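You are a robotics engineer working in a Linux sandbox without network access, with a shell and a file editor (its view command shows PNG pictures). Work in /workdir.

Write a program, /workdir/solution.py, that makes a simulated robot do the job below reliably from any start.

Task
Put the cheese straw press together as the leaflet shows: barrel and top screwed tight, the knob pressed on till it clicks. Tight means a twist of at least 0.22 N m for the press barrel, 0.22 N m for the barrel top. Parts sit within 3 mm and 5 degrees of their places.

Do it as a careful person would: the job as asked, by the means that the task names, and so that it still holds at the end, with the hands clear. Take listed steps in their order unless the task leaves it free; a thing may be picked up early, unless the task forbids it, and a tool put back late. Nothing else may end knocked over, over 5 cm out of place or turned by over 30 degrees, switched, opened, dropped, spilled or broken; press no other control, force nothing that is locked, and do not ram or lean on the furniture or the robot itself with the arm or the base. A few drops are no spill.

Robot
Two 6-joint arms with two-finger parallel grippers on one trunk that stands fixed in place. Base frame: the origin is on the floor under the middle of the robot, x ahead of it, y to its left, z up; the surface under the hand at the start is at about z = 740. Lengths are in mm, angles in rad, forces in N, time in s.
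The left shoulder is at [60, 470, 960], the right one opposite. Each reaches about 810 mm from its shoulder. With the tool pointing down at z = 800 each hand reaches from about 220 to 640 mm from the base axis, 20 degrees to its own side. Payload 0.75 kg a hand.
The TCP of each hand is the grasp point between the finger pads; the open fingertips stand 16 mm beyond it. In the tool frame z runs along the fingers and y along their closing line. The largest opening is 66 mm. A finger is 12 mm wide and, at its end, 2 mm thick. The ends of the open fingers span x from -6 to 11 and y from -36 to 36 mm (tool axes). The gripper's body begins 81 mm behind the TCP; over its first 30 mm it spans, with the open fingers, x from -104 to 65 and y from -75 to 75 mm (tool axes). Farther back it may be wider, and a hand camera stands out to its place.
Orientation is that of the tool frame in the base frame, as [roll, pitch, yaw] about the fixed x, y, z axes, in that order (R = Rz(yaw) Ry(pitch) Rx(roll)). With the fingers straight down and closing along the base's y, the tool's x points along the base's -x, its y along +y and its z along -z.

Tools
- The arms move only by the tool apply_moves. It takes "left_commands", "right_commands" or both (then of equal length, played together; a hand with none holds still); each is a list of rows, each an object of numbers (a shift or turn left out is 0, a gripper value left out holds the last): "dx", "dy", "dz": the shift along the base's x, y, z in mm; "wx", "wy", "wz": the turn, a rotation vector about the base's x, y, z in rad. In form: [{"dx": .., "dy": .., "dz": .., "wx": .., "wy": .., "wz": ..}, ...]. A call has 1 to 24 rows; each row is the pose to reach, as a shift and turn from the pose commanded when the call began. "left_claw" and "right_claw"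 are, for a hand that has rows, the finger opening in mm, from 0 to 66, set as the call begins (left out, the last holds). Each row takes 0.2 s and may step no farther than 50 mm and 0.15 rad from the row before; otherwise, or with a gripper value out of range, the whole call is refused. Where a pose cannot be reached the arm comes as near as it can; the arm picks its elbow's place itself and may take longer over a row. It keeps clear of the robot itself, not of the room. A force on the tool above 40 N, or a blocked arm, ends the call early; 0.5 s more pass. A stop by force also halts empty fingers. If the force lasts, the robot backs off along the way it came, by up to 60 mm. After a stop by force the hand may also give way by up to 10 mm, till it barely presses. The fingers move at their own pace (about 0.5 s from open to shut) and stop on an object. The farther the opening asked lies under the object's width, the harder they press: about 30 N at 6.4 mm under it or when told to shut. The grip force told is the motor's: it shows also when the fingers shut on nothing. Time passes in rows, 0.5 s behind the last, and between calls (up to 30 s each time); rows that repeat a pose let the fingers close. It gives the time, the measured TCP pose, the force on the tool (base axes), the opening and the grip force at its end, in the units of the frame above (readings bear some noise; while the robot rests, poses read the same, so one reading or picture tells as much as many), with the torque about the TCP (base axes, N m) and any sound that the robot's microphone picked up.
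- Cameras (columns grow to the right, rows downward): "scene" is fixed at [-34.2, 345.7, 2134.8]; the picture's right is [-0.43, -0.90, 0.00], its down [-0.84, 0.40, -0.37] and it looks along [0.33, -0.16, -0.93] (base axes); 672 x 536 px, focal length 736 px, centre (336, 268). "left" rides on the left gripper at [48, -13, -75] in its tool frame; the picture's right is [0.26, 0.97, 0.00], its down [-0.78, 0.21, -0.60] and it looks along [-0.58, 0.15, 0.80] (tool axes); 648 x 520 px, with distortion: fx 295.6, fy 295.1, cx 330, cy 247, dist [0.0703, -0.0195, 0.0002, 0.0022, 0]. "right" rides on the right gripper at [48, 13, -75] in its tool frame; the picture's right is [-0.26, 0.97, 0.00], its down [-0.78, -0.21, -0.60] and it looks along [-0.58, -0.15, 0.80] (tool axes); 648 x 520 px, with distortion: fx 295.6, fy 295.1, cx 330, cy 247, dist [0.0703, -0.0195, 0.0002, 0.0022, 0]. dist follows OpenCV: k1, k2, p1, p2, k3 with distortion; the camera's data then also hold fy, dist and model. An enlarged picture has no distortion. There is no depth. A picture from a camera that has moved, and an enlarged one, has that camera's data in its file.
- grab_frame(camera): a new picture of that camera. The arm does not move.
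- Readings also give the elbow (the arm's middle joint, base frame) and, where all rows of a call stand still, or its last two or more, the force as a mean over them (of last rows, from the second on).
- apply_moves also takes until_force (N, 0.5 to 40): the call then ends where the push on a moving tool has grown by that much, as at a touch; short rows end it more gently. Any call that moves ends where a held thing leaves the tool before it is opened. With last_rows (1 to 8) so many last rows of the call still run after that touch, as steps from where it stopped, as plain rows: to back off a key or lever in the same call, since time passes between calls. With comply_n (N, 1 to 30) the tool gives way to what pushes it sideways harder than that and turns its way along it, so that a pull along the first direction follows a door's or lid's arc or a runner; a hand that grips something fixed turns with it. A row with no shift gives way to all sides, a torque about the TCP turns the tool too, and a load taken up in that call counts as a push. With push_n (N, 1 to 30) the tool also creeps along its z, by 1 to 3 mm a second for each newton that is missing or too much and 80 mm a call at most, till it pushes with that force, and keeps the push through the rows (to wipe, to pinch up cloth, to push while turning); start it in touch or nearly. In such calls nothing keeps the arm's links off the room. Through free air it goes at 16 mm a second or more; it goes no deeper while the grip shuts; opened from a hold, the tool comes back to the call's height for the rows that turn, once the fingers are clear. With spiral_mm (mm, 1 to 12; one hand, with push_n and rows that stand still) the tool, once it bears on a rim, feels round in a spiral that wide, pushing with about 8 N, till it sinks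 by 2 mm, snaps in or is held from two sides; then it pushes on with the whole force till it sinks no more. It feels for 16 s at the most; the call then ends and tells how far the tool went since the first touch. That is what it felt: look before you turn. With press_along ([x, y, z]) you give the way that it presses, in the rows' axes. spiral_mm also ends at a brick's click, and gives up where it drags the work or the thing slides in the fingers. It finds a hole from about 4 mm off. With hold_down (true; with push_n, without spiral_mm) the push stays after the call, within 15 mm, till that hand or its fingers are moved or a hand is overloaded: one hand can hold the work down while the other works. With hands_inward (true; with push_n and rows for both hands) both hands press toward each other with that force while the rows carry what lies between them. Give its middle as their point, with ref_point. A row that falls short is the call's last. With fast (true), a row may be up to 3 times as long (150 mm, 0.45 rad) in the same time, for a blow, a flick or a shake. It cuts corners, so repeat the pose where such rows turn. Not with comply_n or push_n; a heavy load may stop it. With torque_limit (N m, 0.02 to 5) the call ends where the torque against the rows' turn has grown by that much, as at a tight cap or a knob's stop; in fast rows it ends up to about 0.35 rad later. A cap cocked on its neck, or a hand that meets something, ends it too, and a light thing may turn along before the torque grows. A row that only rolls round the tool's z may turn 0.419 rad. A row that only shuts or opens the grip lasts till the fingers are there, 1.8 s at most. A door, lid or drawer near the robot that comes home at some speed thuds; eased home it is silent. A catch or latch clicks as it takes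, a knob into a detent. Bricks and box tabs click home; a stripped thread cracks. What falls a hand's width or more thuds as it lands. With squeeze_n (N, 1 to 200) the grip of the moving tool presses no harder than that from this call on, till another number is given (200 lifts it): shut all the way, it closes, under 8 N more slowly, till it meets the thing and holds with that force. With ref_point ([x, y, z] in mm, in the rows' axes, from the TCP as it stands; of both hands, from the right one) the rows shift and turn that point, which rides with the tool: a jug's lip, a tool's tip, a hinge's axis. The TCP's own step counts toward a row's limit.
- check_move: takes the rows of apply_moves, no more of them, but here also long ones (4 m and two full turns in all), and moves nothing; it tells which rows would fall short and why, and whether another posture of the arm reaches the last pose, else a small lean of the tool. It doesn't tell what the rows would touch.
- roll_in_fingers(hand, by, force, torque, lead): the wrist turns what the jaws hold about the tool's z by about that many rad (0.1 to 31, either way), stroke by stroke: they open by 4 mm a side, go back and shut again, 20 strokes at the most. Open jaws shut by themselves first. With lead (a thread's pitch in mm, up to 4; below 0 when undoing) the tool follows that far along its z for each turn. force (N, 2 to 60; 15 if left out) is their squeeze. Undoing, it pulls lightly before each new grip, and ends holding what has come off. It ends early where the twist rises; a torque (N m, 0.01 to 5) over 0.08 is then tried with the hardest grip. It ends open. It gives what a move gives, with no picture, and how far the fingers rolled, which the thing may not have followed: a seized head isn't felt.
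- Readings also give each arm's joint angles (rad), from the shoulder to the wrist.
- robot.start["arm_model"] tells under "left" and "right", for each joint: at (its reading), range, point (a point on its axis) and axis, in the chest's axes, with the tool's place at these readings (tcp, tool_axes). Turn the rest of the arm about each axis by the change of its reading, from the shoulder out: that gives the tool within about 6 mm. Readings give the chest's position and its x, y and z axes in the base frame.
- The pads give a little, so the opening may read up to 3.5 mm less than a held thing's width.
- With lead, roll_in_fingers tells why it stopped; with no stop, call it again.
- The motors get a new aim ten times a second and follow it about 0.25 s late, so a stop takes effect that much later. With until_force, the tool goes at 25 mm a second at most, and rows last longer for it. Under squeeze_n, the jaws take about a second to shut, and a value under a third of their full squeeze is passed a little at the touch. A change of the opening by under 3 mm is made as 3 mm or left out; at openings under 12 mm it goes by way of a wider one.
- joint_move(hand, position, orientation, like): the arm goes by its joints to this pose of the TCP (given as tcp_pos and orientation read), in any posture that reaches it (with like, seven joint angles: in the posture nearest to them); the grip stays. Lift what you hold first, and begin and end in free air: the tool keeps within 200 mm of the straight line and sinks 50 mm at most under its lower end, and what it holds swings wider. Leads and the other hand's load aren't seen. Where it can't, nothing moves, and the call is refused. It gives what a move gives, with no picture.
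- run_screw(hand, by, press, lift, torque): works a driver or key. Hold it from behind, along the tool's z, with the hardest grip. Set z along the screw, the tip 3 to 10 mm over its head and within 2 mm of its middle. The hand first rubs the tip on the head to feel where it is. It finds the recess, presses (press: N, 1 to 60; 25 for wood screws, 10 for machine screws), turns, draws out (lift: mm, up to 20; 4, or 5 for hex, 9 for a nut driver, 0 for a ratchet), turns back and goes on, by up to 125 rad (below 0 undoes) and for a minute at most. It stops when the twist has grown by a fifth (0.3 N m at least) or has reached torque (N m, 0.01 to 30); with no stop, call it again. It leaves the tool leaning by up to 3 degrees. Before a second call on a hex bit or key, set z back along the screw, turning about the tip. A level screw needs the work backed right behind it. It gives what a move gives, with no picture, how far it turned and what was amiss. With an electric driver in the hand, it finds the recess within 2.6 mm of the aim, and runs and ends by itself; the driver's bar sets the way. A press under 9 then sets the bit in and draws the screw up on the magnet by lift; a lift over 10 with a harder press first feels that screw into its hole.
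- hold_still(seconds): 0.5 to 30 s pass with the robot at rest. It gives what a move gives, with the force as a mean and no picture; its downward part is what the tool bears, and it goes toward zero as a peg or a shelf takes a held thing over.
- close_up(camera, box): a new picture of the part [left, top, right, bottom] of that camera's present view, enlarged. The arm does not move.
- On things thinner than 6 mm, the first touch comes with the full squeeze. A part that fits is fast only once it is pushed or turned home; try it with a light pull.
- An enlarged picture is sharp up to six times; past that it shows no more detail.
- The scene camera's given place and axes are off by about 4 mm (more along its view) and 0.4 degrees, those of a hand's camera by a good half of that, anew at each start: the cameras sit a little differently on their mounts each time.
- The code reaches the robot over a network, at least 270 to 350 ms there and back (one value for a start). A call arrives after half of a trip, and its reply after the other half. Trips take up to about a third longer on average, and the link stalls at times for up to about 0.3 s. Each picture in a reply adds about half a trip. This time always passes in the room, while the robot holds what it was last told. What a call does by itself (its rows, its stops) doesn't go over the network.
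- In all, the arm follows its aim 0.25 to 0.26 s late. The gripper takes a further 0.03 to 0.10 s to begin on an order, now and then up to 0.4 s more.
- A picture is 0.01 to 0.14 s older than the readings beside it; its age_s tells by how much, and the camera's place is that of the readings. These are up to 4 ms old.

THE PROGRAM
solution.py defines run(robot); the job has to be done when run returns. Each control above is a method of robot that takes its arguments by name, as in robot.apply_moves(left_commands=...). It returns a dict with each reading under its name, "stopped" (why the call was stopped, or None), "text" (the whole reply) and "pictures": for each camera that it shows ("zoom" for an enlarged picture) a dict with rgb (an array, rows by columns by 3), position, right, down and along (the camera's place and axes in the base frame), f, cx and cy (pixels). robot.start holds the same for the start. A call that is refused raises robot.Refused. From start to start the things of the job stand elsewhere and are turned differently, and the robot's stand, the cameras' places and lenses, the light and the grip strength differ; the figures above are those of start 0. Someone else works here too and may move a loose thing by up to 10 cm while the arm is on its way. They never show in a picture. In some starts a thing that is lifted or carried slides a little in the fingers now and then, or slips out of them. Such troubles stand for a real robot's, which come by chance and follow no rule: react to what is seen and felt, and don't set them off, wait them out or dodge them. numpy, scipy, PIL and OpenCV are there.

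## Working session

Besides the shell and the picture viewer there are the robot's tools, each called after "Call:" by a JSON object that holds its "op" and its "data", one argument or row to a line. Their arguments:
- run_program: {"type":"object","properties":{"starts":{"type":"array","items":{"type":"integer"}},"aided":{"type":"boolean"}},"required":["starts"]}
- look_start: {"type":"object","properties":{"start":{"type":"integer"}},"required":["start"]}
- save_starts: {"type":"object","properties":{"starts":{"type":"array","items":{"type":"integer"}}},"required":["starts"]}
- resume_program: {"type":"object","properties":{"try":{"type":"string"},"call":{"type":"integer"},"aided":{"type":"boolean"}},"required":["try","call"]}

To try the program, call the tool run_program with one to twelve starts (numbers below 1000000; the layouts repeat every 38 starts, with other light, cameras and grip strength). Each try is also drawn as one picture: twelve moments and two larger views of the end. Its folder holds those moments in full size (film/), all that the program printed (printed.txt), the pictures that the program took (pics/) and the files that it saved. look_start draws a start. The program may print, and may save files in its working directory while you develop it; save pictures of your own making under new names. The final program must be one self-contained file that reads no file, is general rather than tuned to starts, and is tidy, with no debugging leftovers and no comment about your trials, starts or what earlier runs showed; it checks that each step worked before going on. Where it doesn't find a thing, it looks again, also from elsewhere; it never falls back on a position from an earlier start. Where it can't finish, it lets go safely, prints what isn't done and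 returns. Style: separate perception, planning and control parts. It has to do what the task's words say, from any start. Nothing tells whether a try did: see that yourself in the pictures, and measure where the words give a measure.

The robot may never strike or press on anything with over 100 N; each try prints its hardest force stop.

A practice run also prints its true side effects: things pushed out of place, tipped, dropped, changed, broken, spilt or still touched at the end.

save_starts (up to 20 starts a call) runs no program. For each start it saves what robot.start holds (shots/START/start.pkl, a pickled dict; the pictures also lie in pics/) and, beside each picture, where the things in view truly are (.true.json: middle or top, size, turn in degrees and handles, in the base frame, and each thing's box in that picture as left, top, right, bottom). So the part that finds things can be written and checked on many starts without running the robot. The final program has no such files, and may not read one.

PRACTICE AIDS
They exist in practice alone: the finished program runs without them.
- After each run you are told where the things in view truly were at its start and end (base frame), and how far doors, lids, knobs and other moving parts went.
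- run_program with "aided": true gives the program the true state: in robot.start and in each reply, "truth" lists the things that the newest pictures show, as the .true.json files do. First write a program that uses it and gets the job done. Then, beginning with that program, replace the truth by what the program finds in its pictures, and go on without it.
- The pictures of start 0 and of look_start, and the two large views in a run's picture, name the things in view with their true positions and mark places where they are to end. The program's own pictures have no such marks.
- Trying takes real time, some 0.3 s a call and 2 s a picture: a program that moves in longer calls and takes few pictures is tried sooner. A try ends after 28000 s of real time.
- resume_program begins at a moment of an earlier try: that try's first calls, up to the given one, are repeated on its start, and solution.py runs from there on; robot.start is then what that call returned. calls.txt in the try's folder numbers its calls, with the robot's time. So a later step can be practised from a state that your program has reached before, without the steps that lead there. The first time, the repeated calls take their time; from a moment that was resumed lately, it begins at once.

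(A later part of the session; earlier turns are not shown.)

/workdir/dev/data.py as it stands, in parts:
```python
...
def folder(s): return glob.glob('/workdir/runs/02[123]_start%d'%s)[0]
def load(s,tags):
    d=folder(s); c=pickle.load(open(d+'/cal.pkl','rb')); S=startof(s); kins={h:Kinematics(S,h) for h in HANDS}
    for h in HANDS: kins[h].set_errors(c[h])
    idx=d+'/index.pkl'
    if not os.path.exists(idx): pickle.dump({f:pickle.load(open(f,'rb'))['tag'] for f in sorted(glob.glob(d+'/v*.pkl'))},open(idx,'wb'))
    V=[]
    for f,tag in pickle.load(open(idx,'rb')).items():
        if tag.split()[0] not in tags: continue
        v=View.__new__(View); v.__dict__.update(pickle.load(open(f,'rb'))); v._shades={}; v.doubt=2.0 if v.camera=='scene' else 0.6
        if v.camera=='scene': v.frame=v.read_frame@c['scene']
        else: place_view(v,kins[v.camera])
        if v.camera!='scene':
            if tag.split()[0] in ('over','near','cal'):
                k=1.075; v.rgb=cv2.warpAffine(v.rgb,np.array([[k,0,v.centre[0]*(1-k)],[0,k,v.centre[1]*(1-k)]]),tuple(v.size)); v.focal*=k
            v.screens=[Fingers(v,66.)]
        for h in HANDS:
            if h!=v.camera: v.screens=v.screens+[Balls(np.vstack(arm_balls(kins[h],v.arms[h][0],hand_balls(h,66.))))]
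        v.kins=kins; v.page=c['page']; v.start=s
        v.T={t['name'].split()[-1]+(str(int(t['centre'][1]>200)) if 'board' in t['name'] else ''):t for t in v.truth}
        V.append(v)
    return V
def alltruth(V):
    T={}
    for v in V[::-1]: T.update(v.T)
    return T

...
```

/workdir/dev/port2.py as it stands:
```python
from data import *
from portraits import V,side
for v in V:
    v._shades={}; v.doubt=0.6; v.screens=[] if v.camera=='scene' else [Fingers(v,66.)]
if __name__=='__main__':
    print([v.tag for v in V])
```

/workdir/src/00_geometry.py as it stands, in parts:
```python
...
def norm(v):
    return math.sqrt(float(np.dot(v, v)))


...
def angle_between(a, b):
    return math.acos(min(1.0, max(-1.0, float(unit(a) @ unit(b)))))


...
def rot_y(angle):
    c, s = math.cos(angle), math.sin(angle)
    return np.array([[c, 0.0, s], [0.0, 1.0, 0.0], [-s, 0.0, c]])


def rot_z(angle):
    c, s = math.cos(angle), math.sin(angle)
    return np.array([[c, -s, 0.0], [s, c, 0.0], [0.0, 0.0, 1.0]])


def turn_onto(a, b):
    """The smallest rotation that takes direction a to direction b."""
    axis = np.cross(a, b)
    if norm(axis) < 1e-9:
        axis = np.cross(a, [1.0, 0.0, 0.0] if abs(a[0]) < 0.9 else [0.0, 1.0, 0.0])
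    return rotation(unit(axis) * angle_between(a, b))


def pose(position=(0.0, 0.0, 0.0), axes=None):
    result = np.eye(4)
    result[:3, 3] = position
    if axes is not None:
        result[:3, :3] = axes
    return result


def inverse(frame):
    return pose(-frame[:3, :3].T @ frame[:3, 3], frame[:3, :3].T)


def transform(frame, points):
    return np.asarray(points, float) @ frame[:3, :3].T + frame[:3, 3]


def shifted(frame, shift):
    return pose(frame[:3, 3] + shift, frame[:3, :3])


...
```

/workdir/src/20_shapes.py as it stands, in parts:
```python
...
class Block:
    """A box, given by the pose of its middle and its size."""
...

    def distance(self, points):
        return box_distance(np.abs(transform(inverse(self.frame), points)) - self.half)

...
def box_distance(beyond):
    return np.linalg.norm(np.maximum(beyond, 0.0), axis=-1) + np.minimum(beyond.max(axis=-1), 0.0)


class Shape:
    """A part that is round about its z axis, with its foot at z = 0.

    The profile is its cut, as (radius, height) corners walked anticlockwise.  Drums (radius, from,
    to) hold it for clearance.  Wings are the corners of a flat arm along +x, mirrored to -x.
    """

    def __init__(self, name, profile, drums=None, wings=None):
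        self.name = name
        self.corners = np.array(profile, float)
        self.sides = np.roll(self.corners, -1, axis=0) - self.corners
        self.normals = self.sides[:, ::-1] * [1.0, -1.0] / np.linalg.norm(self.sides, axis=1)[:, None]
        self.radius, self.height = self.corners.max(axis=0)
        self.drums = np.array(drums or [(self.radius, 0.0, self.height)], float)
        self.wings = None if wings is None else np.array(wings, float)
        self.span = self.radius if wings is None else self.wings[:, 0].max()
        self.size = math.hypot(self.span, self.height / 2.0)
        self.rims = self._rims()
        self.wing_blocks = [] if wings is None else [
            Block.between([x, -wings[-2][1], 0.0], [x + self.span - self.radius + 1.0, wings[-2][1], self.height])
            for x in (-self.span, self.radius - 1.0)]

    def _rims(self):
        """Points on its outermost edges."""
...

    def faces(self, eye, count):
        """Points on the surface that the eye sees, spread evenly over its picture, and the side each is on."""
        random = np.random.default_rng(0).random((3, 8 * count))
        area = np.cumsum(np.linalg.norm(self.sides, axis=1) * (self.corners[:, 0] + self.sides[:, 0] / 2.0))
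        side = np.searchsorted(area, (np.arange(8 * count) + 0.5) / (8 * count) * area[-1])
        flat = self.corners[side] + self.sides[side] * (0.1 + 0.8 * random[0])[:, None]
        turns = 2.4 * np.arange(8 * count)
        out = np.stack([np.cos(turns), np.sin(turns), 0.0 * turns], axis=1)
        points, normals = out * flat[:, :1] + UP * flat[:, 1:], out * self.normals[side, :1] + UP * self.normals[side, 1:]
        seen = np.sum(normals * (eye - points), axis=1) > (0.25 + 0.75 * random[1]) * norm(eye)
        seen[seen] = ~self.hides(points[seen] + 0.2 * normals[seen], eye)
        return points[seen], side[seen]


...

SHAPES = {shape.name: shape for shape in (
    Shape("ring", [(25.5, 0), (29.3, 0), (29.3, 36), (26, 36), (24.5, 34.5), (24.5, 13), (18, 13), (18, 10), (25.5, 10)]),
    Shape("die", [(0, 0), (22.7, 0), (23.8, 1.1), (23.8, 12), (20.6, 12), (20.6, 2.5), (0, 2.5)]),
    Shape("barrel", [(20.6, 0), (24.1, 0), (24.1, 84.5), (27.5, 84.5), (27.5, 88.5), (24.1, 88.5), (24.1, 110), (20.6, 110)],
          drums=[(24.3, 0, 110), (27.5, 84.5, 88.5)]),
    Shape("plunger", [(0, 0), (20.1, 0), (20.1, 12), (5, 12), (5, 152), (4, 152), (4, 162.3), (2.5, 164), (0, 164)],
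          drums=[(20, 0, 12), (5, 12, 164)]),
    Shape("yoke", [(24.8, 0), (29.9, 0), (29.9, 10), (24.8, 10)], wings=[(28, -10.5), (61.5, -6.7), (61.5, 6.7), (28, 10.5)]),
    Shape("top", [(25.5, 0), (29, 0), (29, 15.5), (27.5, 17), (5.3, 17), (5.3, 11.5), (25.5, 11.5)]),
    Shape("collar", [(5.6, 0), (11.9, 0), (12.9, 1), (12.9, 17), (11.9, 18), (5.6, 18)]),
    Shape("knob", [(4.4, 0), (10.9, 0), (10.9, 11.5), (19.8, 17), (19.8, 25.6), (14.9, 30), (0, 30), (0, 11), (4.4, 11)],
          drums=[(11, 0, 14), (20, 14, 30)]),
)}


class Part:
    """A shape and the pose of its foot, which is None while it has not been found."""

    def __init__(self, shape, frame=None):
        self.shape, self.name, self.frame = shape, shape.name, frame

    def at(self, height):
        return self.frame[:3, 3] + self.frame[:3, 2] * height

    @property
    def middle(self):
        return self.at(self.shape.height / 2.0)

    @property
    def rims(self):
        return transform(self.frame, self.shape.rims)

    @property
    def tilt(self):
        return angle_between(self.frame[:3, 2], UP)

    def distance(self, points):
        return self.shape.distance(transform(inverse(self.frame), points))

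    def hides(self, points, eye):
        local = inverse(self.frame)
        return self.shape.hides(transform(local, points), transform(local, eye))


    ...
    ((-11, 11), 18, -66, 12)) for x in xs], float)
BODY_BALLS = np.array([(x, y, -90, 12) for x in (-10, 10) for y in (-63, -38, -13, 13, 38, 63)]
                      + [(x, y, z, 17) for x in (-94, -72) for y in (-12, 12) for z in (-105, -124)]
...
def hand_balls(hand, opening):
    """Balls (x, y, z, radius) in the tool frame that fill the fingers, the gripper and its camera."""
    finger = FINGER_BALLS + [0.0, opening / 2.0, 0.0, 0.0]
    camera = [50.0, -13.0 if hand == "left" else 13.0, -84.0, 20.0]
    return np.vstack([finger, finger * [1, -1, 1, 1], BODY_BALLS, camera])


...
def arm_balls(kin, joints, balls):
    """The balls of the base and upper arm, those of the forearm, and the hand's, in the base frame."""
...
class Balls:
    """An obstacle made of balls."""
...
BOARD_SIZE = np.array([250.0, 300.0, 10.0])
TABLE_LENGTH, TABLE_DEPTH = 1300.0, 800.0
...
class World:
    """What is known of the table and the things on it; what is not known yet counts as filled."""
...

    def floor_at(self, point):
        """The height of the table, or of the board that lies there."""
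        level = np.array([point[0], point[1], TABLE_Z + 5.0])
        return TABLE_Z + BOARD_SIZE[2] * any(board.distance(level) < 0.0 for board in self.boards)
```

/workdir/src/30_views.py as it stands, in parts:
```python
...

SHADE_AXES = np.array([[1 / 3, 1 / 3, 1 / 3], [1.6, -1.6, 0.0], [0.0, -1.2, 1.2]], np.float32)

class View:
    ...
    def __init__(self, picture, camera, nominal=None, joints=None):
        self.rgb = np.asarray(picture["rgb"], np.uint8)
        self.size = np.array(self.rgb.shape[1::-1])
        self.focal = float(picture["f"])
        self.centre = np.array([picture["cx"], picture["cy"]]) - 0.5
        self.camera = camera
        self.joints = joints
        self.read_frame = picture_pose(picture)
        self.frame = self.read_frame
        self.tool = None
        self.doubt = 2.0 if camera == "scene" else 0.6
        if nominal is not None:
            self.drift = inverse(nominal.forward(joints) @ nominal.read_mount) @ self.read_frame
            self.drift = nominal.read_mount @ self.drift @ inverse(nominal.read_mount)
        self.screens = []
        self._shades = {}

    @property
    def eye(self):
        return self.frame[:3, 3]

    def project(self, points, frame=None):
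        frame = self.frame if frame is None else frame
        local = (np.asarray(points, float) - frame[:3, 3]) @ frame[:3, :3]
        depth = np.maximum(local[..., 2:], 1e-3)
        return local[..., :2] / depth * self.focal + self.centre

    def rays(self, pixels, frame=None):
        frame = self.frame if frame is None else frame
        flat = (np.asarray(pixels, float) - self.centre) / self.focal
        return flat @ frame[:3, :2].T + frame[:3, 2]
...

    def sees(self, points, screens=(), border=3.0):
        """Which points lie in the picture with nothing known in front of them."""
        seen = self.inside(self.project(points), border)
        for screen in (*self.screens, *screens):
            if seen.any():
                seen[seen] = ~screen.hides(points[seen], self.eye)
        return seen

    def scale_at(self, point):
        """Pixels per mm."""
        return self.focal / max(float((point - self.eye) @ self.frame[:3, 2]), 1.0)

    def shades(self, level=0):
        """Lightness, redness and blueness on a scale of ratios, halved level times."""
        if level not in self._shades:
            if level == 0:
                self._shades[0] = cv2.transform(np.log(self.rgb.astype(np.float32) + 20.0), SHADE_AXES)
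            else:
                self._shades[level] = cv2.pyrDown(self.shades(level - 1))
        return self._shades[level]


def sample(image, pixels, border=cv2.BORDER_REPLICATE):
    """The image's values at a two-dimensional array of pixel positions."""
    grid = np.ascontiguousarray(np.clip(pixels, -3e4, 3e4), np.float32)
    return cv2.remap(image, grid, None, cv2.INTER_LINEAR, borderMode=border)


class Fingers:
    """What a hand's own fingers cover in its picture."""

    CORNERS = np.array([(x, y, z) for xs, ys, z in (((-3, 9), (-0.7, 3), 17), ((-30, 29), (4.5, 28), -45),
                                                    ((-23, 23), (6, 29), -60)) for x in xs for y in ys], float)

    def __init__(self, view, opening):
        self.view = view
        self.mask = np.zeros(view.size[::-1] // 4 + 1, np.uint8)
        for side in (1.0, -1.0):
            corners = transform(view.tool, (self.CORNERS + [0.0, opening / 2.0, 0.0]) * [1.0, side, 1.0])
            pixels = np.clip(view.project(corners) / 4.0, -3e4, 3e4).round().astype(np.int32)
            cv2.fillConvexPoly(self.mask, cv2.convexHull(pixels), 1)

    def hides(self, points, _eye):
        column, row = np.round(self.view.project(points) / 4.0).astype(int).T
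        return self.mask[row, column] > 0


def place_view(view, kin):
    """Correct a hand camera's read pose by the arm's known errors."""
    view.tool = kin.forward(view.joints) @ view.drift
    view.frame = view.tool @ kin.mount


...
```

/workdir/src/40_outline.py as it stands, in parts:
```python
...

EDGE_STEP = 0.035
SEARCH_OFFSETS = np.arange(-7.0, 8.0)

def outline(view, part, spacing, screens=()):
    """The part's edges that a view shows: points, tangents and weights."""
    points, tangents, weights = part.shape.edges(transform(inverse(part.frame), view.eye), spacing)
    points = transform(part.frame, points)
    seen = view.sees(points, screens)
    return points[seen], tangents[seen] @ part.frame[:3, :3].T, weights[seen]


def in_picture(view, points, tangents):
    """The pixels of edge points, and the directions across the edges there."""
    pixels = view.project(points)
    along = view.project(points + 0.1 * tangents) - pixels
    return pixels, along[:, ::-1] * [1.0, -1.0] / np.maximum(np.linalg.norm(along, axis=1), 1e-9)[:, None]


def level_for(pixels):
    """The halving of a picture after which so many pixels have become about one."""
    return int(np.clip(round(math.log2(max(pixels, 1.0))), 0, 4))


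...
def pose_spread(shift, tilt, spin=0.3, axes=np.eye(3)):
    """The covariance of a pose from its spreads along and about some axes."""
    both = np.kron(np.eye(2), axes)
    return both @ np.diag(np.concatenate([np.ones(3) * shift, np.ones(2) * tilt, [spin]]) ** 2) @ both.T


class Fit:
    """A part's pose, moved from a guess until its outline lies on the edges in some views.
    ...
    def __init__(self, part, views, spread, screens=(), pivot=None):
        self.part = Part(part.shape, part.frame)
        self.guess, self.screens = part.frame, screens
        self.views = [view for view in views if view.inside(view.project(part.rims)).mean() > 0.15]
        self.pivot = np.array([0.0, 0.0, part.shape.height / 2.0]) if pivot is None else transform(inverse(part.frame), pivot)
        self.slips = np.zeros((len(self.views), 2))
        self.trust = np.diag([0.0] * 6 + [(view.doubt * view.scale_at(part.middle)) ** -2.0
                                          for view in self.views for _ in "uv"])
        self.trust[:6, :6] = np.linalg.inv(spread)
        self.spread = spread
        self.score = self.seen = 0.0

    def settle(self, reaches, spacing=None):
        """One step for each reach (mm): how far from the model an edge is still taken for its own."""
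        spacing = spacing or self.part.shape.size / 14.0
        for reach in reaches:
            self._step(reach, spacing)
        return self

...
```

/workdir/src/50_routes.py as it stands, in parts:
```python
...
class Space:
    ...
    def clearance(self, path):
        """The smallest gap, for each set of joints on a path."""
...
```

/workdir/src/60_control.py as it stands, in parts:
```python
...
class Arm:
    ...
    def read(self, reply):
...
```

View /workdir/pics/a.png

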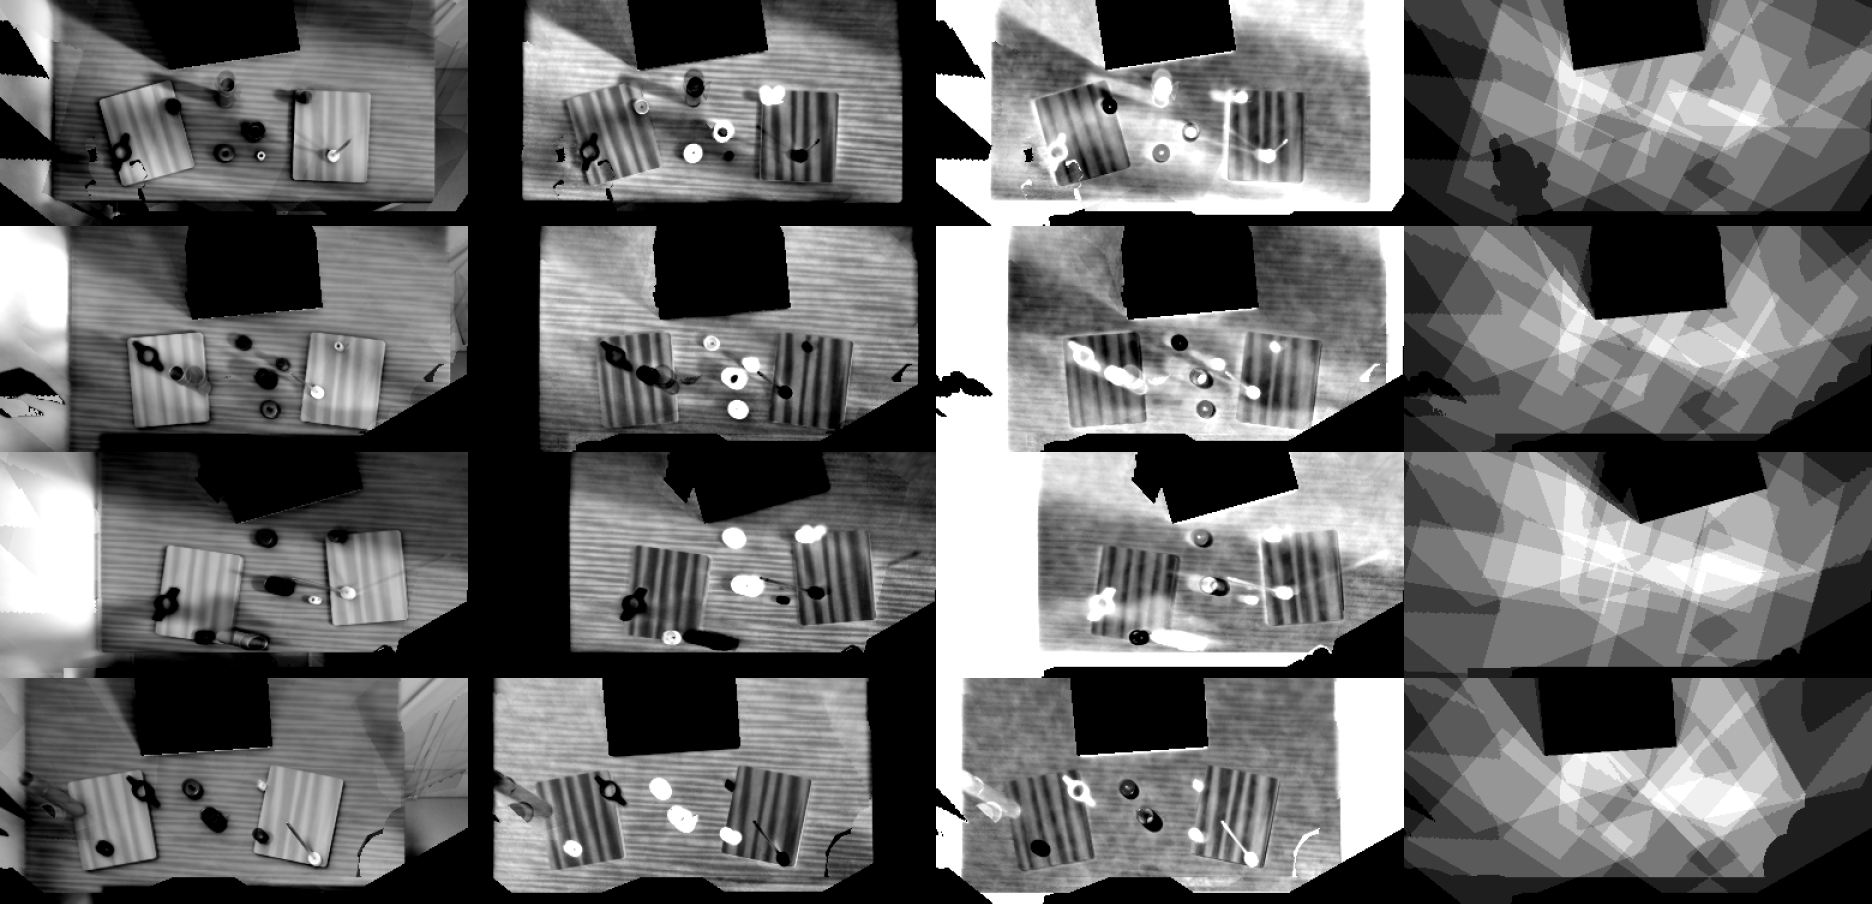

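```bash
cd /workdir; python - <<'E'
p='src/30_views.py'; s=open(p).read()
a=s.index('    def sees(self'); b=s.index('    def scale_at')
s=s[:a]+'''    def cover(self, corners):
        """Leave out what a convex body takes up in the picture."""
        if np.all((corners - self.eye) @ self.frame[:3, 2] > 1.0):
            pixels = np.clip(self.project(corners) / MASK_STEP, -3e4, 3e4).round().astype(np.int32)
            cv2.fillConvexPoly(self.covered, cv2.convexHull(pixels), 1)

    def cover_balls(self, balls):
        turns = np.linspace(0.0, 2 * math.pi, 14, endpoint=False)
        circle = np.stack([np.cos(turns), np.sin(turns), 0.0 * turns], axis=1)
        for ball in balls:
            self.cover(ball[:3] + (ball[3] + 12.0) * circle @ turn_onto(UP, ball[:3] - self.eye).T)

    def sees(self, points, screens=(), border=3.0):
        """Which points lie in the free part of the picture with none of the screens in front of them."""
        pixels = self.project(points)
        seen = self.inside(pixels, border)
        column, row = np.round(pixels[seen] / MASK_STEP).astype(int).T
        seen[seen] = self.covered[row, column] == 0
        for screen in screens:
            if seen.any():
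                seen[seen] = ~screen.hides(points[seen], self.eye)
        return seen

'''+s[b:]
a=s.index('class Fingers:'); b=s.index('def place_view')
s=s[:a]+'''def cover_fingers(view, opening):
    for side in (1.0, -1.0):
        view.cover(transform(view.tool, (FINGER_HULL + [0.0, opening / 2.0, 0.0]) * [1.0, side, 1.0]))


'''+s[b:]
s=s.replace('''        self.screens = []
        self._shades = {}
''','''        self.covered = np.zeros(self.size[::-1] // MASK_STEP + 1, np.uint8)
        self.wood = None
        self._shades, self._grain = {}, {}
''').replace("SHADE_AXES = np.array","MASK_STEP = 4\nEDGE_STEP = 0.035\nSHADE_AXES = np.array")
s=s.replace('''        return self._shades[level]
''','''        return self._shades[level]

    def grain(self, level):
        """The cosine and sine of twice the direction across the edges, faded where there are none."""
        if level not in self._grain:
            du, dv = (cv2.Sobel(self.shades(level), cv2.CV_32F, *order, scale=0.125) for order in ((1, 0), (0, 1)))
            uu, uv, vv = (np.sum(a * b, axis=-1) for a, b in ((du, du), (du, dv), (dv, dv)))
            grain = np.dstack([uu - vv, 2.0 * uv]) / (uu + vv + EDGE_STEP ** 2)[..., None]
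            self._grain[level] = cv2.GaussianBlur(grain, (0, 0), 0.6)
        return self._grain[level]
''')
open(p,'w').write(s)
p='src/40_outline.py'; s=open(p).read()
s=s.replace("EDGE_STEP = 0.035\n","")
s=s.replace("self.score = self.seen = 0.0","self.score = self.seen = 0.0")
open(p,'w').write(s)
p='src/20_shapes.py'; s=open(p).read()
s=s.replace("BODY_BALLS = ","""FINGER_HULL = np.array([(x, y, z) for xs, ys, z in (((-3, 9), (-0.7, 3), 17), ((-30, 29), (4.5, 28), -45))
                        for x in xs for y in ys], float)
BODY_BALLS = """,1)
s=s.replace('''    def distance(self, points):
        return box_distance(np.abs(''','''    @property
    def corners(self):
        return transform(self.frame, self.half * list(itertools.product((-1.0, 1.0), repeat=3)))

    def distance(self, points):
        return box_distance(np.abs(''')
a=s.index('SHAPES = '); b=s.index('class Part:')
s=s[:a]+'''SHAPES = {shape.name: shape for shape in (
    Shape("ring", "copper", (0, 180, 90),
          [(25.5, 0), (29.3, 0), (29.3, 36), (26, 36), (24.5, 34.5), (24.5, 13), (18, 13), (18, 10), (25.5, 10)]),
    Shape("die", "brass", (0, 180, 90),
          [(0, 0), (22.7, 0), (23.8, 1.1), (23.8, 12), (20.6, 12), (20.6, 2.5), (0, 2.5)]),
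    Shape("barrel", "steel", (0, 180, 88),
          [(20.8, 0), (23.4, 0), (24.1, 0.8), (24.1, 84.5), (27.5, 84.5), (27.5, 88.5), (24.1, 88.5), (24.1, 109.2),
           (23.4, 110), (20.8, 110)], drums=[(24.3, 0, 110), (27.5, 84.5, 88.5)]),
    Shape("plunger", "white", (0, 96),
          [(0, 0), (20.1, 0), (20.1, 12), (5, 12), (5, 152), (4, 152), (4, 162.3), (2.5, 164), (0, 164)],
          drums=[(20, 0, 12), (5, 12, 164)]),
    Shape("yoke", "black", (0,), [(24.8, 0), (29.9, 0), (29.9, 10), (24.8, 10)],
          wings=[(28, -10.5), (61.5, -6.7), (61.5, 6.7), (28, 10.5)]),
    Shape("top", "copper", (0, 180, 90),
          [(25.5, 0), (29, 0), (29, 15.5), (27.5, 17), (5.3, 17), (5.3, 11.5), (25.5, 11.5)]),
    Shape("collar", "white", (0, 40, 90), [(5.6, 0), (12, 0), (13, 1), (13, 17), (12, 18), (5.6, 18)]),
    Shape("knob", "red", (0, 180, 62, 90),
          [(4.4, 0), (11, 0), (11, 11.5), (19.9, 17), (19.9, 25.6), (15, 30), (0, 30), (0, 11), (4.4, 11)],
          drums=[(11, 0, 14), (20, 14, 30)]),
)}


'''+s[b:]
s=s.replace('''    def __init__(self, name, profile, drums=None, wings=None):
        self.name = name
''','''    def __init__(self, name, colour, rests, profile, drums=None, wings=None):
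        self.name, self.colour, self.rests = name, colour, np.radians(rests)
''').replace('''    The profile is its cut, as (radius, height) corners walked anticlockwise.  Drums (radius, from,
    to) hold it for clearance.  Wings are the corners of a flat arm along +x, mirrored to -x.
''','''    Rests are the tilts (degrees) at which it can lie.  The profile is its cut, as (radius, height)
    corners walked anticlockwise.  Drums (radius, from, to) hold it for clearance.  Wings are the
    corners of a flat arm along +x, mirrored to -x.
''')
s=s.replace('''    def faces(self, eye, count):
        """Points on the surface that the eye sees, spread evenly over its picture, and the side each is on."""
        random = np.random.default_rng(0).random((3, 8 * count))
        area = np.cumsum(np.linalg.norm(self.sides, axis=1) * (self.corners[:, 0] + self.sides[:, 0] / 2.0))
        side = np.searchsorted(area, (np.arange(8 * count) + 0.5) / (8 * count) * area[-1])
        flat = self.corners[side] + self.sides[side] * (0.1 + 0.8 * random[0])[:, None]
        turns = 2.4 * np.arange(8 * count)
        out = np.stack([np.cos(turns), np.sin(turns), 0.0 * turns], axis=1)
        points, normals = out * flat[:, :1] + UP * flat[:, 1:], out * self.normals[side, :1] + UP * self.normals[side, 1:]
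        seen = np.sum(normals * (eye - points), axis=1) > (0.25 + 0.75 * random[1]) * norm(eye)
        seen[seen] = ~self.hides(points[seen] + 0.2 * normals[seen], eye)
        return points[seen], side[seen]
''','''    def _skin(self, count=160):
        """Points spread evenly over the surface of the widest drum, and the normals there."""
        steps = np.arange(count)
        area = np.linalg.norm(self.sides, axis=1) * (self.corners[:, 0] + self.sides[:, 0] / 2.0)
        area = np.cumsum(area * (self.corners[:, 0] + self.sides[:, 0] / 2.0 > 0.3 * self.radius))
        side = np.searchsorted(area, (steps + 0.5) / count * area[-1])
        flat = self.corners[side] + self.sides[side] * (0.15 + 0.7 * (0.755 * steps % 1.0))[:, None]
        out = np.stack([np.cos(2.4 * steps), np.sin(2.4 * steps), 0.0 * steps], axis=1)
        return out * flat[:, :1] + UP * flat[:, 1:], out * self.normals[side, :1] + UP * self.normals[side, 1:]

    def faces(self, eye):
        """Points on the surface that the eye sees well."""
        points, normals = self.skin
        seen = np.sum(normals * (eye - points), axis=1) > 0.3 * norm(eye)
        seen[seen] = ~self.hides(points[seen] + 0.2 * normals[seen], eye)
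        return points[seen]
''').replace("        self.rims = self._rims()\n","        self.rims, self.skin = self._rims(), self._skin()\n")
open(p,'w').write(s)
p='dev/data.py'; s=open(p).read()
s=s.replace("v._shades={}","v._shades={}; v._grain={}; v.covered=np.zeros(v.size[::-1]//4+1,np.uint8)")
s=s.replace("v.screens=[Fingers(v,66.)]","cover_fingers(v,66.)").replace("v.screens=v.screens+[Balls(np.vstack(arm_balls(kins[h],v.arms[h][0],hand_balls(h,66.))))]","v.cover_balls(np.vstack(arm_balls(kins[h],v.arms[h][0],hand_balls(h,66.))))")
open(p,'w').write(s)
E
sed -i 's/v.screens=.*/v._grain={}; v.covered=np.zeros(v.size[::-1]\/\/4+1,np.uint8)/' dev/port2.py
cat > src/45_finding.py <<'E'
# ======================================================================================
# Perception: finding the table, the boards and the parts
# ======================================================================================

MAP_STEP = 4.0
GOOD_FIT, POOR_FIT = 0.5, 0.36


def ramp(values, none, full):
    return np.clip((values - none) / (full - none), 0.0, 1.0)


def tint(shades, colour):
    """How much shades, taken relative to the table's wood, look like a colour."""
    light, red, blue = np.moveaxis(shades, -1, 0)
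    if colour == "wood":
        return ramp(np.hypot(red, blue), 0.22, 0.12)
    if colour == "copper":
        return ramp(red, 0.1, 0.25) * ramp(red, 1.0, 0.8) * ramp(blue, 0.17, 0.07) * ramp(red + blue, -0.05, 0.1)
    if colour == "red":
        return ramp(red, 0.3, 0.6) * ramp(blue + 0.2 * red, 0.12, 0.24)
    if colour == "brass":
        return ramp(blue, -0.08, -0.2) * ramp(red + blue, 0.1, -0.05)
    grey = ramp(0.75 * blue - 0.65 * red, 0.05, 0.2) * ramp(red, 0.08, 0.0)
    return grey * {"white": ramp(light, -0.35, 0.05), "black": ramp(light, -0.15, -0.4), "steel": 1.0}[colour]


def table_grid(height, front=160.0, back=900.0, right=-600.0, left=1000.0):
    x, y = np.meshgrid(np.arange(front, back, MAP_STEP), np.arange(right, left, MAP_STEP), indexing="ij")
    return np.stack([x, y, np.full(x.shape, height)], axis=-1)


def shades_at(view, points, blur):
    level = level_for(blur * view.scale_at(points.reshape(-1, 3).mean(axis=0)))
    return sample(view.shades(level), view.project(points) / 2.0 ** level)


def wood_shades(views):
    """The shades of the table's wood, as each camera shows them."""
    grid = table_grid(TABLE_Z, 300.0, 700.0, -300.0, 640.0)[::3, ::3]
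    samples = {}
    for view in views:
        samples.setdefault(view.camera, []).append(shades_at(view, grid, 2.0)[view.sees(grid)])
    return {camera: np.median(np.concatenate(found), axis=0) for camera, found in samples.items()}


def table_map(views, grid, measure, behind=None):
    """The mean over the views of a measure of their shades, on a level grid, and where none sees it."""
    total, count = np.zeros(grid.shape[:2]), np.zeros(grid.shape[:2])
    for view in views:
        seen = view.sees(grid)
        if behind is not None:
            seen &= behind(view.eye + (grid - view.eye) * (view.eye[2] - TABLE_Z) / (view.eye[2] - grid[0, 0, 2]))
        if seen.any():
            level = level_for(2.0 * view.scale_at(grid[seen].mean(axis=0)))
            total[seen] += measure(sample(view.shades(level), view.project(grid) / 2.0 ** level)[seen] - view.wood)
            count += seen
    return (total / np.maximum(count, 1.0)).astype(np.float32), count == 0


def find_table(views):
    """The table's front and left edges: where its wood ends."""
    grid = table_grid(TABLE_Z)
    wood, unseen = table_map(views, grid, lambda shades: tint(shades, "wood"))
    votes = np.where(unseen, -0.05, wood - 0.5)
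    x, y = grid[:, 0, 0], grid[0, :, 1]
    left = y[np.cumsum(votes[x > 300.0].sum(axis=0)).argmax()]
    front = x[::-1][np.cumsum(votes[::-1, (y < left) & (y > left - TABLE_LENGTH)].sum(axis=1)).argmax()]
    return float(front), float(left)


def find_boards(views, world):
    """Rectangles of the boards' size that are paler and yellower than the table round them."""
    grid = table_grid(TABLE_Z + BOARD_SIZE[2])
    pale, unseen = table_map(views, grid, lambda shades: np.clip(
        shades[..., 0] - 2.0 * (shades[..., 1] + shades[..., 2]), -0.6, 0.6) * tint(shades, "wood"))
    pale[unseen] = 0.0
    slopes = [np.clip(cv2.Sobel(pale, cv2.CV_32F, *order, scale=0.125), -0.05, 0.05) for order in ((0, 1), (1, 0))]
    offsets = table_grid(0.0, -200.0, 201.0, -200.0, 201.0)
    turns = np.radians(np.arange(0.0, 180.0, 1.5))
    best, best_turn = np.zeros(pale.shape, np.float32), np.zeros(pale.shape)
    for turn in turns:
        inside = ramp(Block(pose(axes=rot_z(turn)), BOARD_SIZE + 100.0 * UP).distance(offsets), 4.0, -4.0)
        kernels = np.gradient(inside.astype(np.float32))
        score = sum(cv2.filter2D(slope, -1, kernel, borderType=cv2.BORDER_CONSTANT) for slope, kernel in zip(slopes, kernels))
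        best_turn[score > best] = turn
        best = np.maximum(best, score)
    boards = []
    best[~world.on_table(grid, 60.0)] = 0.0
    while best.max() > 4.0:
        spot = np.unravel_index(best.argmax(), best.shape)
        boards.append(Block(pose(grid[spot] - UP * BOARD_SIZE[2] / 2.0, rot_z(best_turn[spot])), BOARD_SIZE))
        boards[-1].score = best.max()
        best[boards[-1].distance(grid) < 115.0] = 0.0
    return boards


def colour_spots(views, world, shape, height, around):
    """Places on a level grid where a patch of the part's colour and size stands out, the clearest first."""
    grid = table_grid(height, *around)
    share, _ = table_map(views, grid, lambda shades: tint(shades, shape.colour), world.on_table)
    blur = shape.radius / 1.5 / MAP_STEP
    patch = cv2.GaussianBlur(share, (0, 0), blur) - 0.7 * cv2.GaussianBlur(share, (0, 0), 2.5 * blur)
    peaks = (patch == cv2.dilate(patch, np.ones((9, 9)))) & (patch > max(0.04, 0.25 * patch.max()))
    return grid[peaks][np.argsort(-patch[peaks])]


def lying_poses(shape, tilt, spot, floor):
    """The ways in which a part can lie at this tilt with its coloured middle over a spot."""
    if abs(math.sin(tilt)) > 0.1:
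        turns = np.linspace(0.0, 2 * math.pi, int(max(10.0, 0.8 * shape.size)), endpoint=False)
    else:
        turns = np.linspace(0.0, math.pi, 1 if shape.wings is None else 18, endpoint=False)
    for turn in turns:
        axes = rot_z(turn) @ rot_y(tilt)
        foot = spot - axes[:, 2] * shape.drums[np.argmax(np.prod(shape.drums[:, :1], axis=1) > 15), 1:].mean()
        yield pose([foot[0], foot[1], floor - (shape.rims @ axes[2]).min()], axes)


def best_views(views, points, count):
    """The views that show some points best, from as many different places as there are."""
    centre = points.mean(axis=0)
    worth = np.array([view.sees(points).mean() ** 2 * min(view.scale_at(centre), 2.5) ** 0.5 for view in views])
    chosen = []
    while len(chosen) < count and worth.max() > 0.1:
        chosen.append(views[worth.argmax()])
        worth *= [norm(view.eye - chosen[-1].eye) > 5.0 for view in views]
    return chosen


def likeness(part, views, shifts, blur, screens=()):
    """How well the edges and the colour in the views go with a part, for each of some shifts."""
    edges, colours, length, count = np.zeros(len(shifts)), np.zeros(len(shifts)), 0.0, 0
    for view in views:
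        points, tangents, weights = outline(view, part, part.shape.size / 7.0, screens)
        faces = transform(part.frame, part.shape.faces(transform(inverse(part.frame), view.eye)))
        faces = faces[view.sees(faces, screens)]
        if len(points):
            across = in_picture(view, points, tangents)[1]
            level = level_for(blur * view.scale_at(part.middle))
            grain = sample(view.grain(level), view.project(points + shifts[:, None]) / 2.0 ** level, cv2.BORDER_CONSTANT)
            edges += (grain[..., 0] * (across[:, 0] ** 2 - across[:, 1] ** 2)
                      + grain[..., 1] * 2.0 * across[:, 0] * across[:, 1]) @ weights
            length += weights.sum()
        if len(faces):
            colours += tint(shades_at(view, faces + shifts[:, None], 0.7) - view.wood, part.shape.colour).sum(axis=1)
            count += len(faces)
    return edges / (length + 12.0), colours / (count + 1.0)


def level_shifts(reach, step):
    return np.array([(x, y, 0.0) for x in np.arange(-reach, reach + 0.1, step) for y in np.arange(-reach, reach + 0.1, step)])


def slide_onto(part, views, shifts, blur, screens=()):
    """The part at that shift which goes best with the views, and how well it does."""
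    edges, colours = likeness(part, views, shifts, blur, screens)
    worth = edges + 0.25 * colours
    return float(worth.max()), Part(part.shape, shifted(part.frame, shifts[worth.argmax()]))


def merit(fit):
    """How sure a fit is, from 0 to about 1, by its edges and its colour."""
    colour = likeness(fit.part, fit.views, np.zeros((1, 3)), 1.0, fit.screens)[1][0]
    needed = 0.25 if fit.part.shape.colour == "steel" else 0.6
    return fit.score * (0.4 + 0.6 * min(1.0, colour / needed))


def fits_at(shape, spot, tilts, views, world):
    """For each way to lie, the best fit of a part near a spot."""
    around = spot + np.array(list(itertools.product((-1.0, 0.0, 1.0), repeat=3))) * [0.6 * shape.size, 0.6 * shape.size, 10.0]
    views = best_views(views, around, 5)
    shifts = level_shifts(max(9.0, 0.3 * min(shape.size, 60.0)), 3.0)
    for tilt in tilts if views else ():
        guesses = [slide_onto(Part(shape, frame), views[:3], shifts, 2.5)
                   for frame in lying_poses(shape, tilt, spot, world.floor_at(spot))]
        worth, part = max(guesses, key=lambda guess: guess[0])
        if worth > 0.25:
            yield Fit(part, views, pose_spread(5.0, 0.15, 0.15)).settle((4.0, 3.0, 3.0, 2.0, 2.0, 1.4, 1.0, 0.7, 0.5))


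def evidence(fit):
    """Of fits to the same thing, the one that explains the most edges is the true one."""
    return fit.seen ** 0.3 * (merit(fit) - 0.25) * (1.1 if fit.part.tilt < 0.4 else 1.0)


def find_parts(names, views, world, around=None):
    """The best fit for each of the named parts that the views show, no two in one place."""
    around = around or (world.table_front - 20.0, 900.0, max(-600.0, world.table_left - TABLE_LENGTH), world.table_left)
    found = []
    for name in names:
        shape = SHAPES[name]
        searches = [(TABLE_Z + 17.0, shape.rests)]
        if name == "barrel":
            searches = [(TABLE_Z + 28.0, shape.rests), (TABLE_Z + 100.0, shape.rests[:2])]
        for height, tilts in searches:
            for spot in colour_spots(views, world, shape, height, around)[:4]:
                fits = list(fits_at(shape, spot, tilts, views, world))
                if fits:
                    found.append(max(fits, key=evidence))
    taken = [part for part in world.parts.values() if part.frame is not None and part.name not in names]
    result = {}
    for fit in sorted(found, key=merit, reverse=True):
        core = np.array([fit.part.at(share * fit.part.shape.height) for share in (0.05, 0.5)])
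        if fit.part.name not in result and merit(fit) > POOR_FIT and all(part.distance(core).min() > 4.0 for part in taken):
            result[fit.part.name] = fit
            taken.append(fit.part)
    return result, found


E
python - <<'E'
p='/workdir/src/20_shapes.py'; s=open(p).read()
s=s.replace('''    def floor_at(self''','''    def on_table(self, points, margin=0.0):
        x, y = points[..., 0] - self.table_front, self.table_left - points[..., 1]
        return (x > margin) & (x < TABLE_DEPTH - margin) & (y > margin) & (y < TABLE_LENGTH - margin)

    def floor_at(self''')
s=s.replace('''        self.size = math.hypot(self.span, self.height / 2.0)
''','''        self.size = math.hypot(self.span, self.height / 2.0)
        self.bulk = next((low + high) / 2.0 for radius, low, high in self.drums if radius > 0.8 * self.radius)
''')
open(p,'w').write(s)
p='/workdir/src/45_finding.py'; s=open(p).read()
s=s.replace("shape.drums[np.argmax(np.prod(shape.drums[:, :1], axis=1) > 15), 1:].mean()","shape.bulk")
open(p,'w').write(s)
E
cat > dev/find1.py <<'E'
from data import *
def prep(s,tags=('over','tile')):
    V=load(s,tags); W=World(); W.leaflet=Block(V[0].page@pose([0,152,-5]),[440,325,20])
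    for v in V: v.cover(W.leaflet.corners)
    wood=wood_shades(V)
    for v in V: v.wood=wood[v.camera]
    W.table_front,W.table_left=find_table(V); W.boards=find_boards(V,W)
    return V,W
if __name__=='__main__':
  for s in map(int,sys.argv[1:]):
    t=time.time(); V,W=prep(s); T=alltruth(V); F=pickle.load(open(folder(s)+'/fits.pkl','rb')); g=np.median([o[2] for o in F.values()],0)
    bs=[]
    for b in W.boards:
        tb=T['board%d'%(b.frame[1,3]>200)]; bs.append('%.0f(%.0f,%.0f)'%(b.score,norm(b.frame[:2,3]-g[:2]-tb['centre'][:2]),(math.degrees(math.atan2(b.frame[1,0],b.frame[0,0]))-tb['yaw']+90)%180-90))
    t1=time.time(); R,A=find_parts(list(SHAPES),V,W); out=[]
    for n in SHAPES:
        p=Part(SHAPES[n],F[n][0])
        def err(f):
            a=math.degrees(angle_between(f.part.frame[:3,2],p.frame[:3,2])); return norm(f.part.middle-p.middle),min(a,180-a) if n in('collar','yoke') else a
        wrong=max([merit(f) for f in A if f.part.name==n and err(f)[0]>15],default=0)
        if n not in R: out.append(n+' MISSING'); continue
        d,a=err(R[n]); out.append('%s %.2f/%.2f'%(n[:4],merit(R[n]),wrong)+(' !!%.0fmm %.0fd'%(d,a) if d>3 or a>5 else ''))
    print(s,int(W.table_front),int(W.table_left),*bs,'|',' '.join(out),'%.0f+%.0fs'%(t1-t,time.time()-t1),flush=True)
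E
cat > dev/par.sh <<'E'
#!/bin/bash
cd /workdir; export OMP_NUM_THREADS=1 OPENBLAS_NUM_THREADS=1
python $1 0 1 2 3 4 5 6 7 8 9 > /tmp/r1.txt 2>&1 &
python $1 10 11 12 13 14 15 16 17 18 19 > /tmp/r2.txt 2>&1; wait; cat /tmp/r1.txt /tmp/r2.txt
E
chmod +x dev/par.sh; dev/par.sh dev/find1.py
```

```text
0 236 824 12(2,-1) 10(4,-1) 6(279,-1) 5(264,-1) 5(298,47) | ring 0.63/0.25 die 0.63/0.00 barr 0.58/0.27 !!4mm 0d plun 0.68/0.22 yoke 0.60/0.12 top 0.63/0.40 coll 0.39/0.39 !!767mm 31d knob 0.68/0.00 2+9s
1 236 776 11(2,-0) 10(2,1) 5(341,82) 4(271,-6) | ring 0.66/0.30 die 0.54/0.00 !!3mm 1d barr 0.58/0.35 plun 0.55/0.40 yoke 0.62/0.00 !!6mm 0d top 0.68/0.39 !!6mm 1d coll 0.70/0.39 knob 0.59/0.00 2+11s
2 288 820 14(2,-0) 10(2,0) 5(261,-90) 5(384,-58) 5(266,-2) | ring 0.65/0.18 die 0.48/0.00 !!1mm 174d barr 0.55/0.27 plun 0.63/0.17 yoke 0.69/0.09 top 0.65/0.36 coll 0.66/0.34 knob 0.64/0.00 2+9s
3 192 820 12(5,0) 9(3,0) 6(306,88) 5(267,-1) 5(245,88) 4(363,88) | ring 0.68/0.00 die 0.58/0.00 !!2mm 177d barr 0.60/0.25 plun 0.53/0.18 yoke 0.50/0.12 !!10mm 0d top MISSING coll 0.39/0.39 !!632mm 30d knob 0.66/0.00 2+9s
4 228 872 12(6,0) 12(4,0) 5(305,-7) 5(286,10) | ring 0.66/0.20 die 0.68/0.00 barr 0.64/0.27 plun 0.63/0.19 !!12mm 2d yoke 0.68/0.20 top 0.72/0.37 !!4mm 0d coll 0.67/0.33 knob 0.61/0.14 2+10s
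5 204 768 11(3,-0) 11(5,-0) 6(270,-86) 6(331,82) 5(345,-88) | ring 0.62/0.20 die 0.56/0.00 barr 0.58/0.28 plun 0.67/0.26 !!3mm 0d yoke 0.67/0.10 top 0.61/0.31 coll 0.69/0.25 knob 0.40/0.00 !!14mm 1d 2+9s
6 228 916 11(2,-2) 10(5,-1) 6(319,88) 5(263,-3) 4(344,86) 4(246,88) 4(400,-2) | ring 0.63/0.21 !!3mm 2d die 0.65/0.00 !!13mm 10d barr 0.64/0.23 plun 0.61/0.22 yoke MISSING top 0.64/0.44 coll 0.66/0.31 knob 0.68/0.00 !!3mm 1d 2+9s
7 276 828 10(5,0) 10(4,-0) 6(274,-3) 4(269,-4) | ring 0.65/0.19 die 0.53/0.00 !!4mm 10d barr 0.57/0.25 plun 0.60/0.18 yoke MISSING top 0.68/0.41 coll 0.66/0.26 knob 0.62/0.00 2+12s
8 192 772 12(2,-1) 11(5,-1) 6(292,12) 4(374,-73) | ring 0.57/0.22 !!4mm 2d die 0.61/0.00 !!2mm 5d barr 0.58/0.33 plunger MISSING yoke 0.65/0.09 top 0.63/0.47 coll 0.74/0.36 knob 0.77/0.00 !!5mm 3d 2+10s
9 244 772 12(1,0) 11(3,0) 5(292,-86) 5(286,3) | ring 0.65/0.22 die 0.61/0.00 barr 0.63/0.28 plun 0.65/0.18 yoke 0.61/0.00 top 0.70/0.34 coll 0.71/0.36 knob 0.69/0.00 2+10s
10 236 820 11(1,-0) 11(2,-0) 7(289,-86) 5(430,-78) 4(270,2) 4(251,86) | ring 0.66/0.20 die 0.38/0.00 !!7mm 6d barr 0.52/0.25 plun 0.65/0.31 yoke 0.59/0.15 top 0.63/0.37 coll 0.50/0.50 !!583mm 70d knob 0.58/0.00 2+10s
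11 240 724 12(2,0) 11(2,0) 5(266,2) 5(263,2) 4(372,-87) | ring 0.53/0.17 die 0.62/0.00 barr 0.59/0.29 plun 0.56/0.14 !!13mm 1d yoke 0.66/0.00 top 0.65/0.36 coll 0.72/0.37 knob 0.68/0.10 !!3mm 1d 2+12s
12 192 720 11(6,0) 10(3,0) 7(359,-13) 4(247,88) 4(308,77) | ring 0.61/0.20 die 0.65/0.00 barr 0.64/0.28 plun 0.60/0.30 yoke 0.38/0.00 !!3mm 6d top 0.67/0.35 collar MISSING knob 0.69/0.00 2+10s
13 244 872 12(3,0) 11(3,0) 6(329,88) 5(264,0) 4(363,75) | ring 0.63/0.17 die 0.69/0.00 barr 0.61/0.22 plun 0.38/0.38 !!15mm 1d yoke 0.58/0.00 !!7mm 0d top 0.70/0.38 coll 0.38/0.33 !!6mm 2d knob 0.70/0.09 2+12s
14 240 824 11(1,0) 11(2,0) 6(296,86) 5(269,-2) | ring 0.66/0.26 die 0.63/0.00 !!4mm 4d barr 0.63/0.28 plun 0.51/0.31 !!7mm 0d yoke 0.70/0.00 top 0.75/0.46 !!4mm 2d coll 0.38/0.38 !!484mm 30d knob 0.66/0.00 2+10s
15 236 676 11(5,-1) 11(4,-0) 7(277,-10) 5(285,5) 5(448,-80) | ring MISSING die 0.63/0.00 !!3mm 0d barrel MISSING plun 0.63/0.11 yoke 0.64/0.00 top MISSING coll 0.54/0.54 !!17mm 1d knob 0.60/0.12 2+11s
16 196 720 10(3,-2) 10(2,0) 7(330,-3) 5(286,-4) | ring 0.68/0.19 die 0.67/0.00 barr 0.60/0.30 plun 0.60/0.31 yoke 0.52/0.00 !!5mm 3d top 0.68/0.35 coll 0.60/0.32 knob 0.77/0.00 !!4mm 0d 2+10s
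17 192 924 12(1,0) 11(3,0) 6(319,77) 5(408,-6) 4(297,-86) 4(299,-87) | ring 0.67/0.17 die 0.65/0.00 !!9mm 0d barr 0.49/0.28 plun 0.69/0.30 !!4mm 0d yoke MISSING top 0.66/0.34 coll 0.61/0.32 knob 0.68/0.00 !!5mm 1d 2+9s
18 240 772 11(5,-2) 10(2,-2) 7(282,-88) 5(243,86) 5(265,0) 4(331,87) | ring 0.68/0.16 die 0.69/0.00 barr 0.58/0.26 plun 0.58/0.31 yoke 0.72/0.08 top 0.54/0.36 !!8mm 1d coll 0.66/0.34 knob 0.69/0.00 2+9s
19 196 824 11(1,0) 8(3,-1) 8(279,-1) 5(261,-1) 4(338,88) 4(488,86) 4(409,-90) 4(262,0) | ring 0.66/0.17 die 0.57/0.00 barr 0.50/0.36 plun 0.51/0.44 yoke 0.54/0.00 !!4mm 0d top 0.71/0.42 !!3mm 1d coll 0.37/0.37 !!500mm 31d knob 0.74/0.00 !!7mm 1d 2+8s
```

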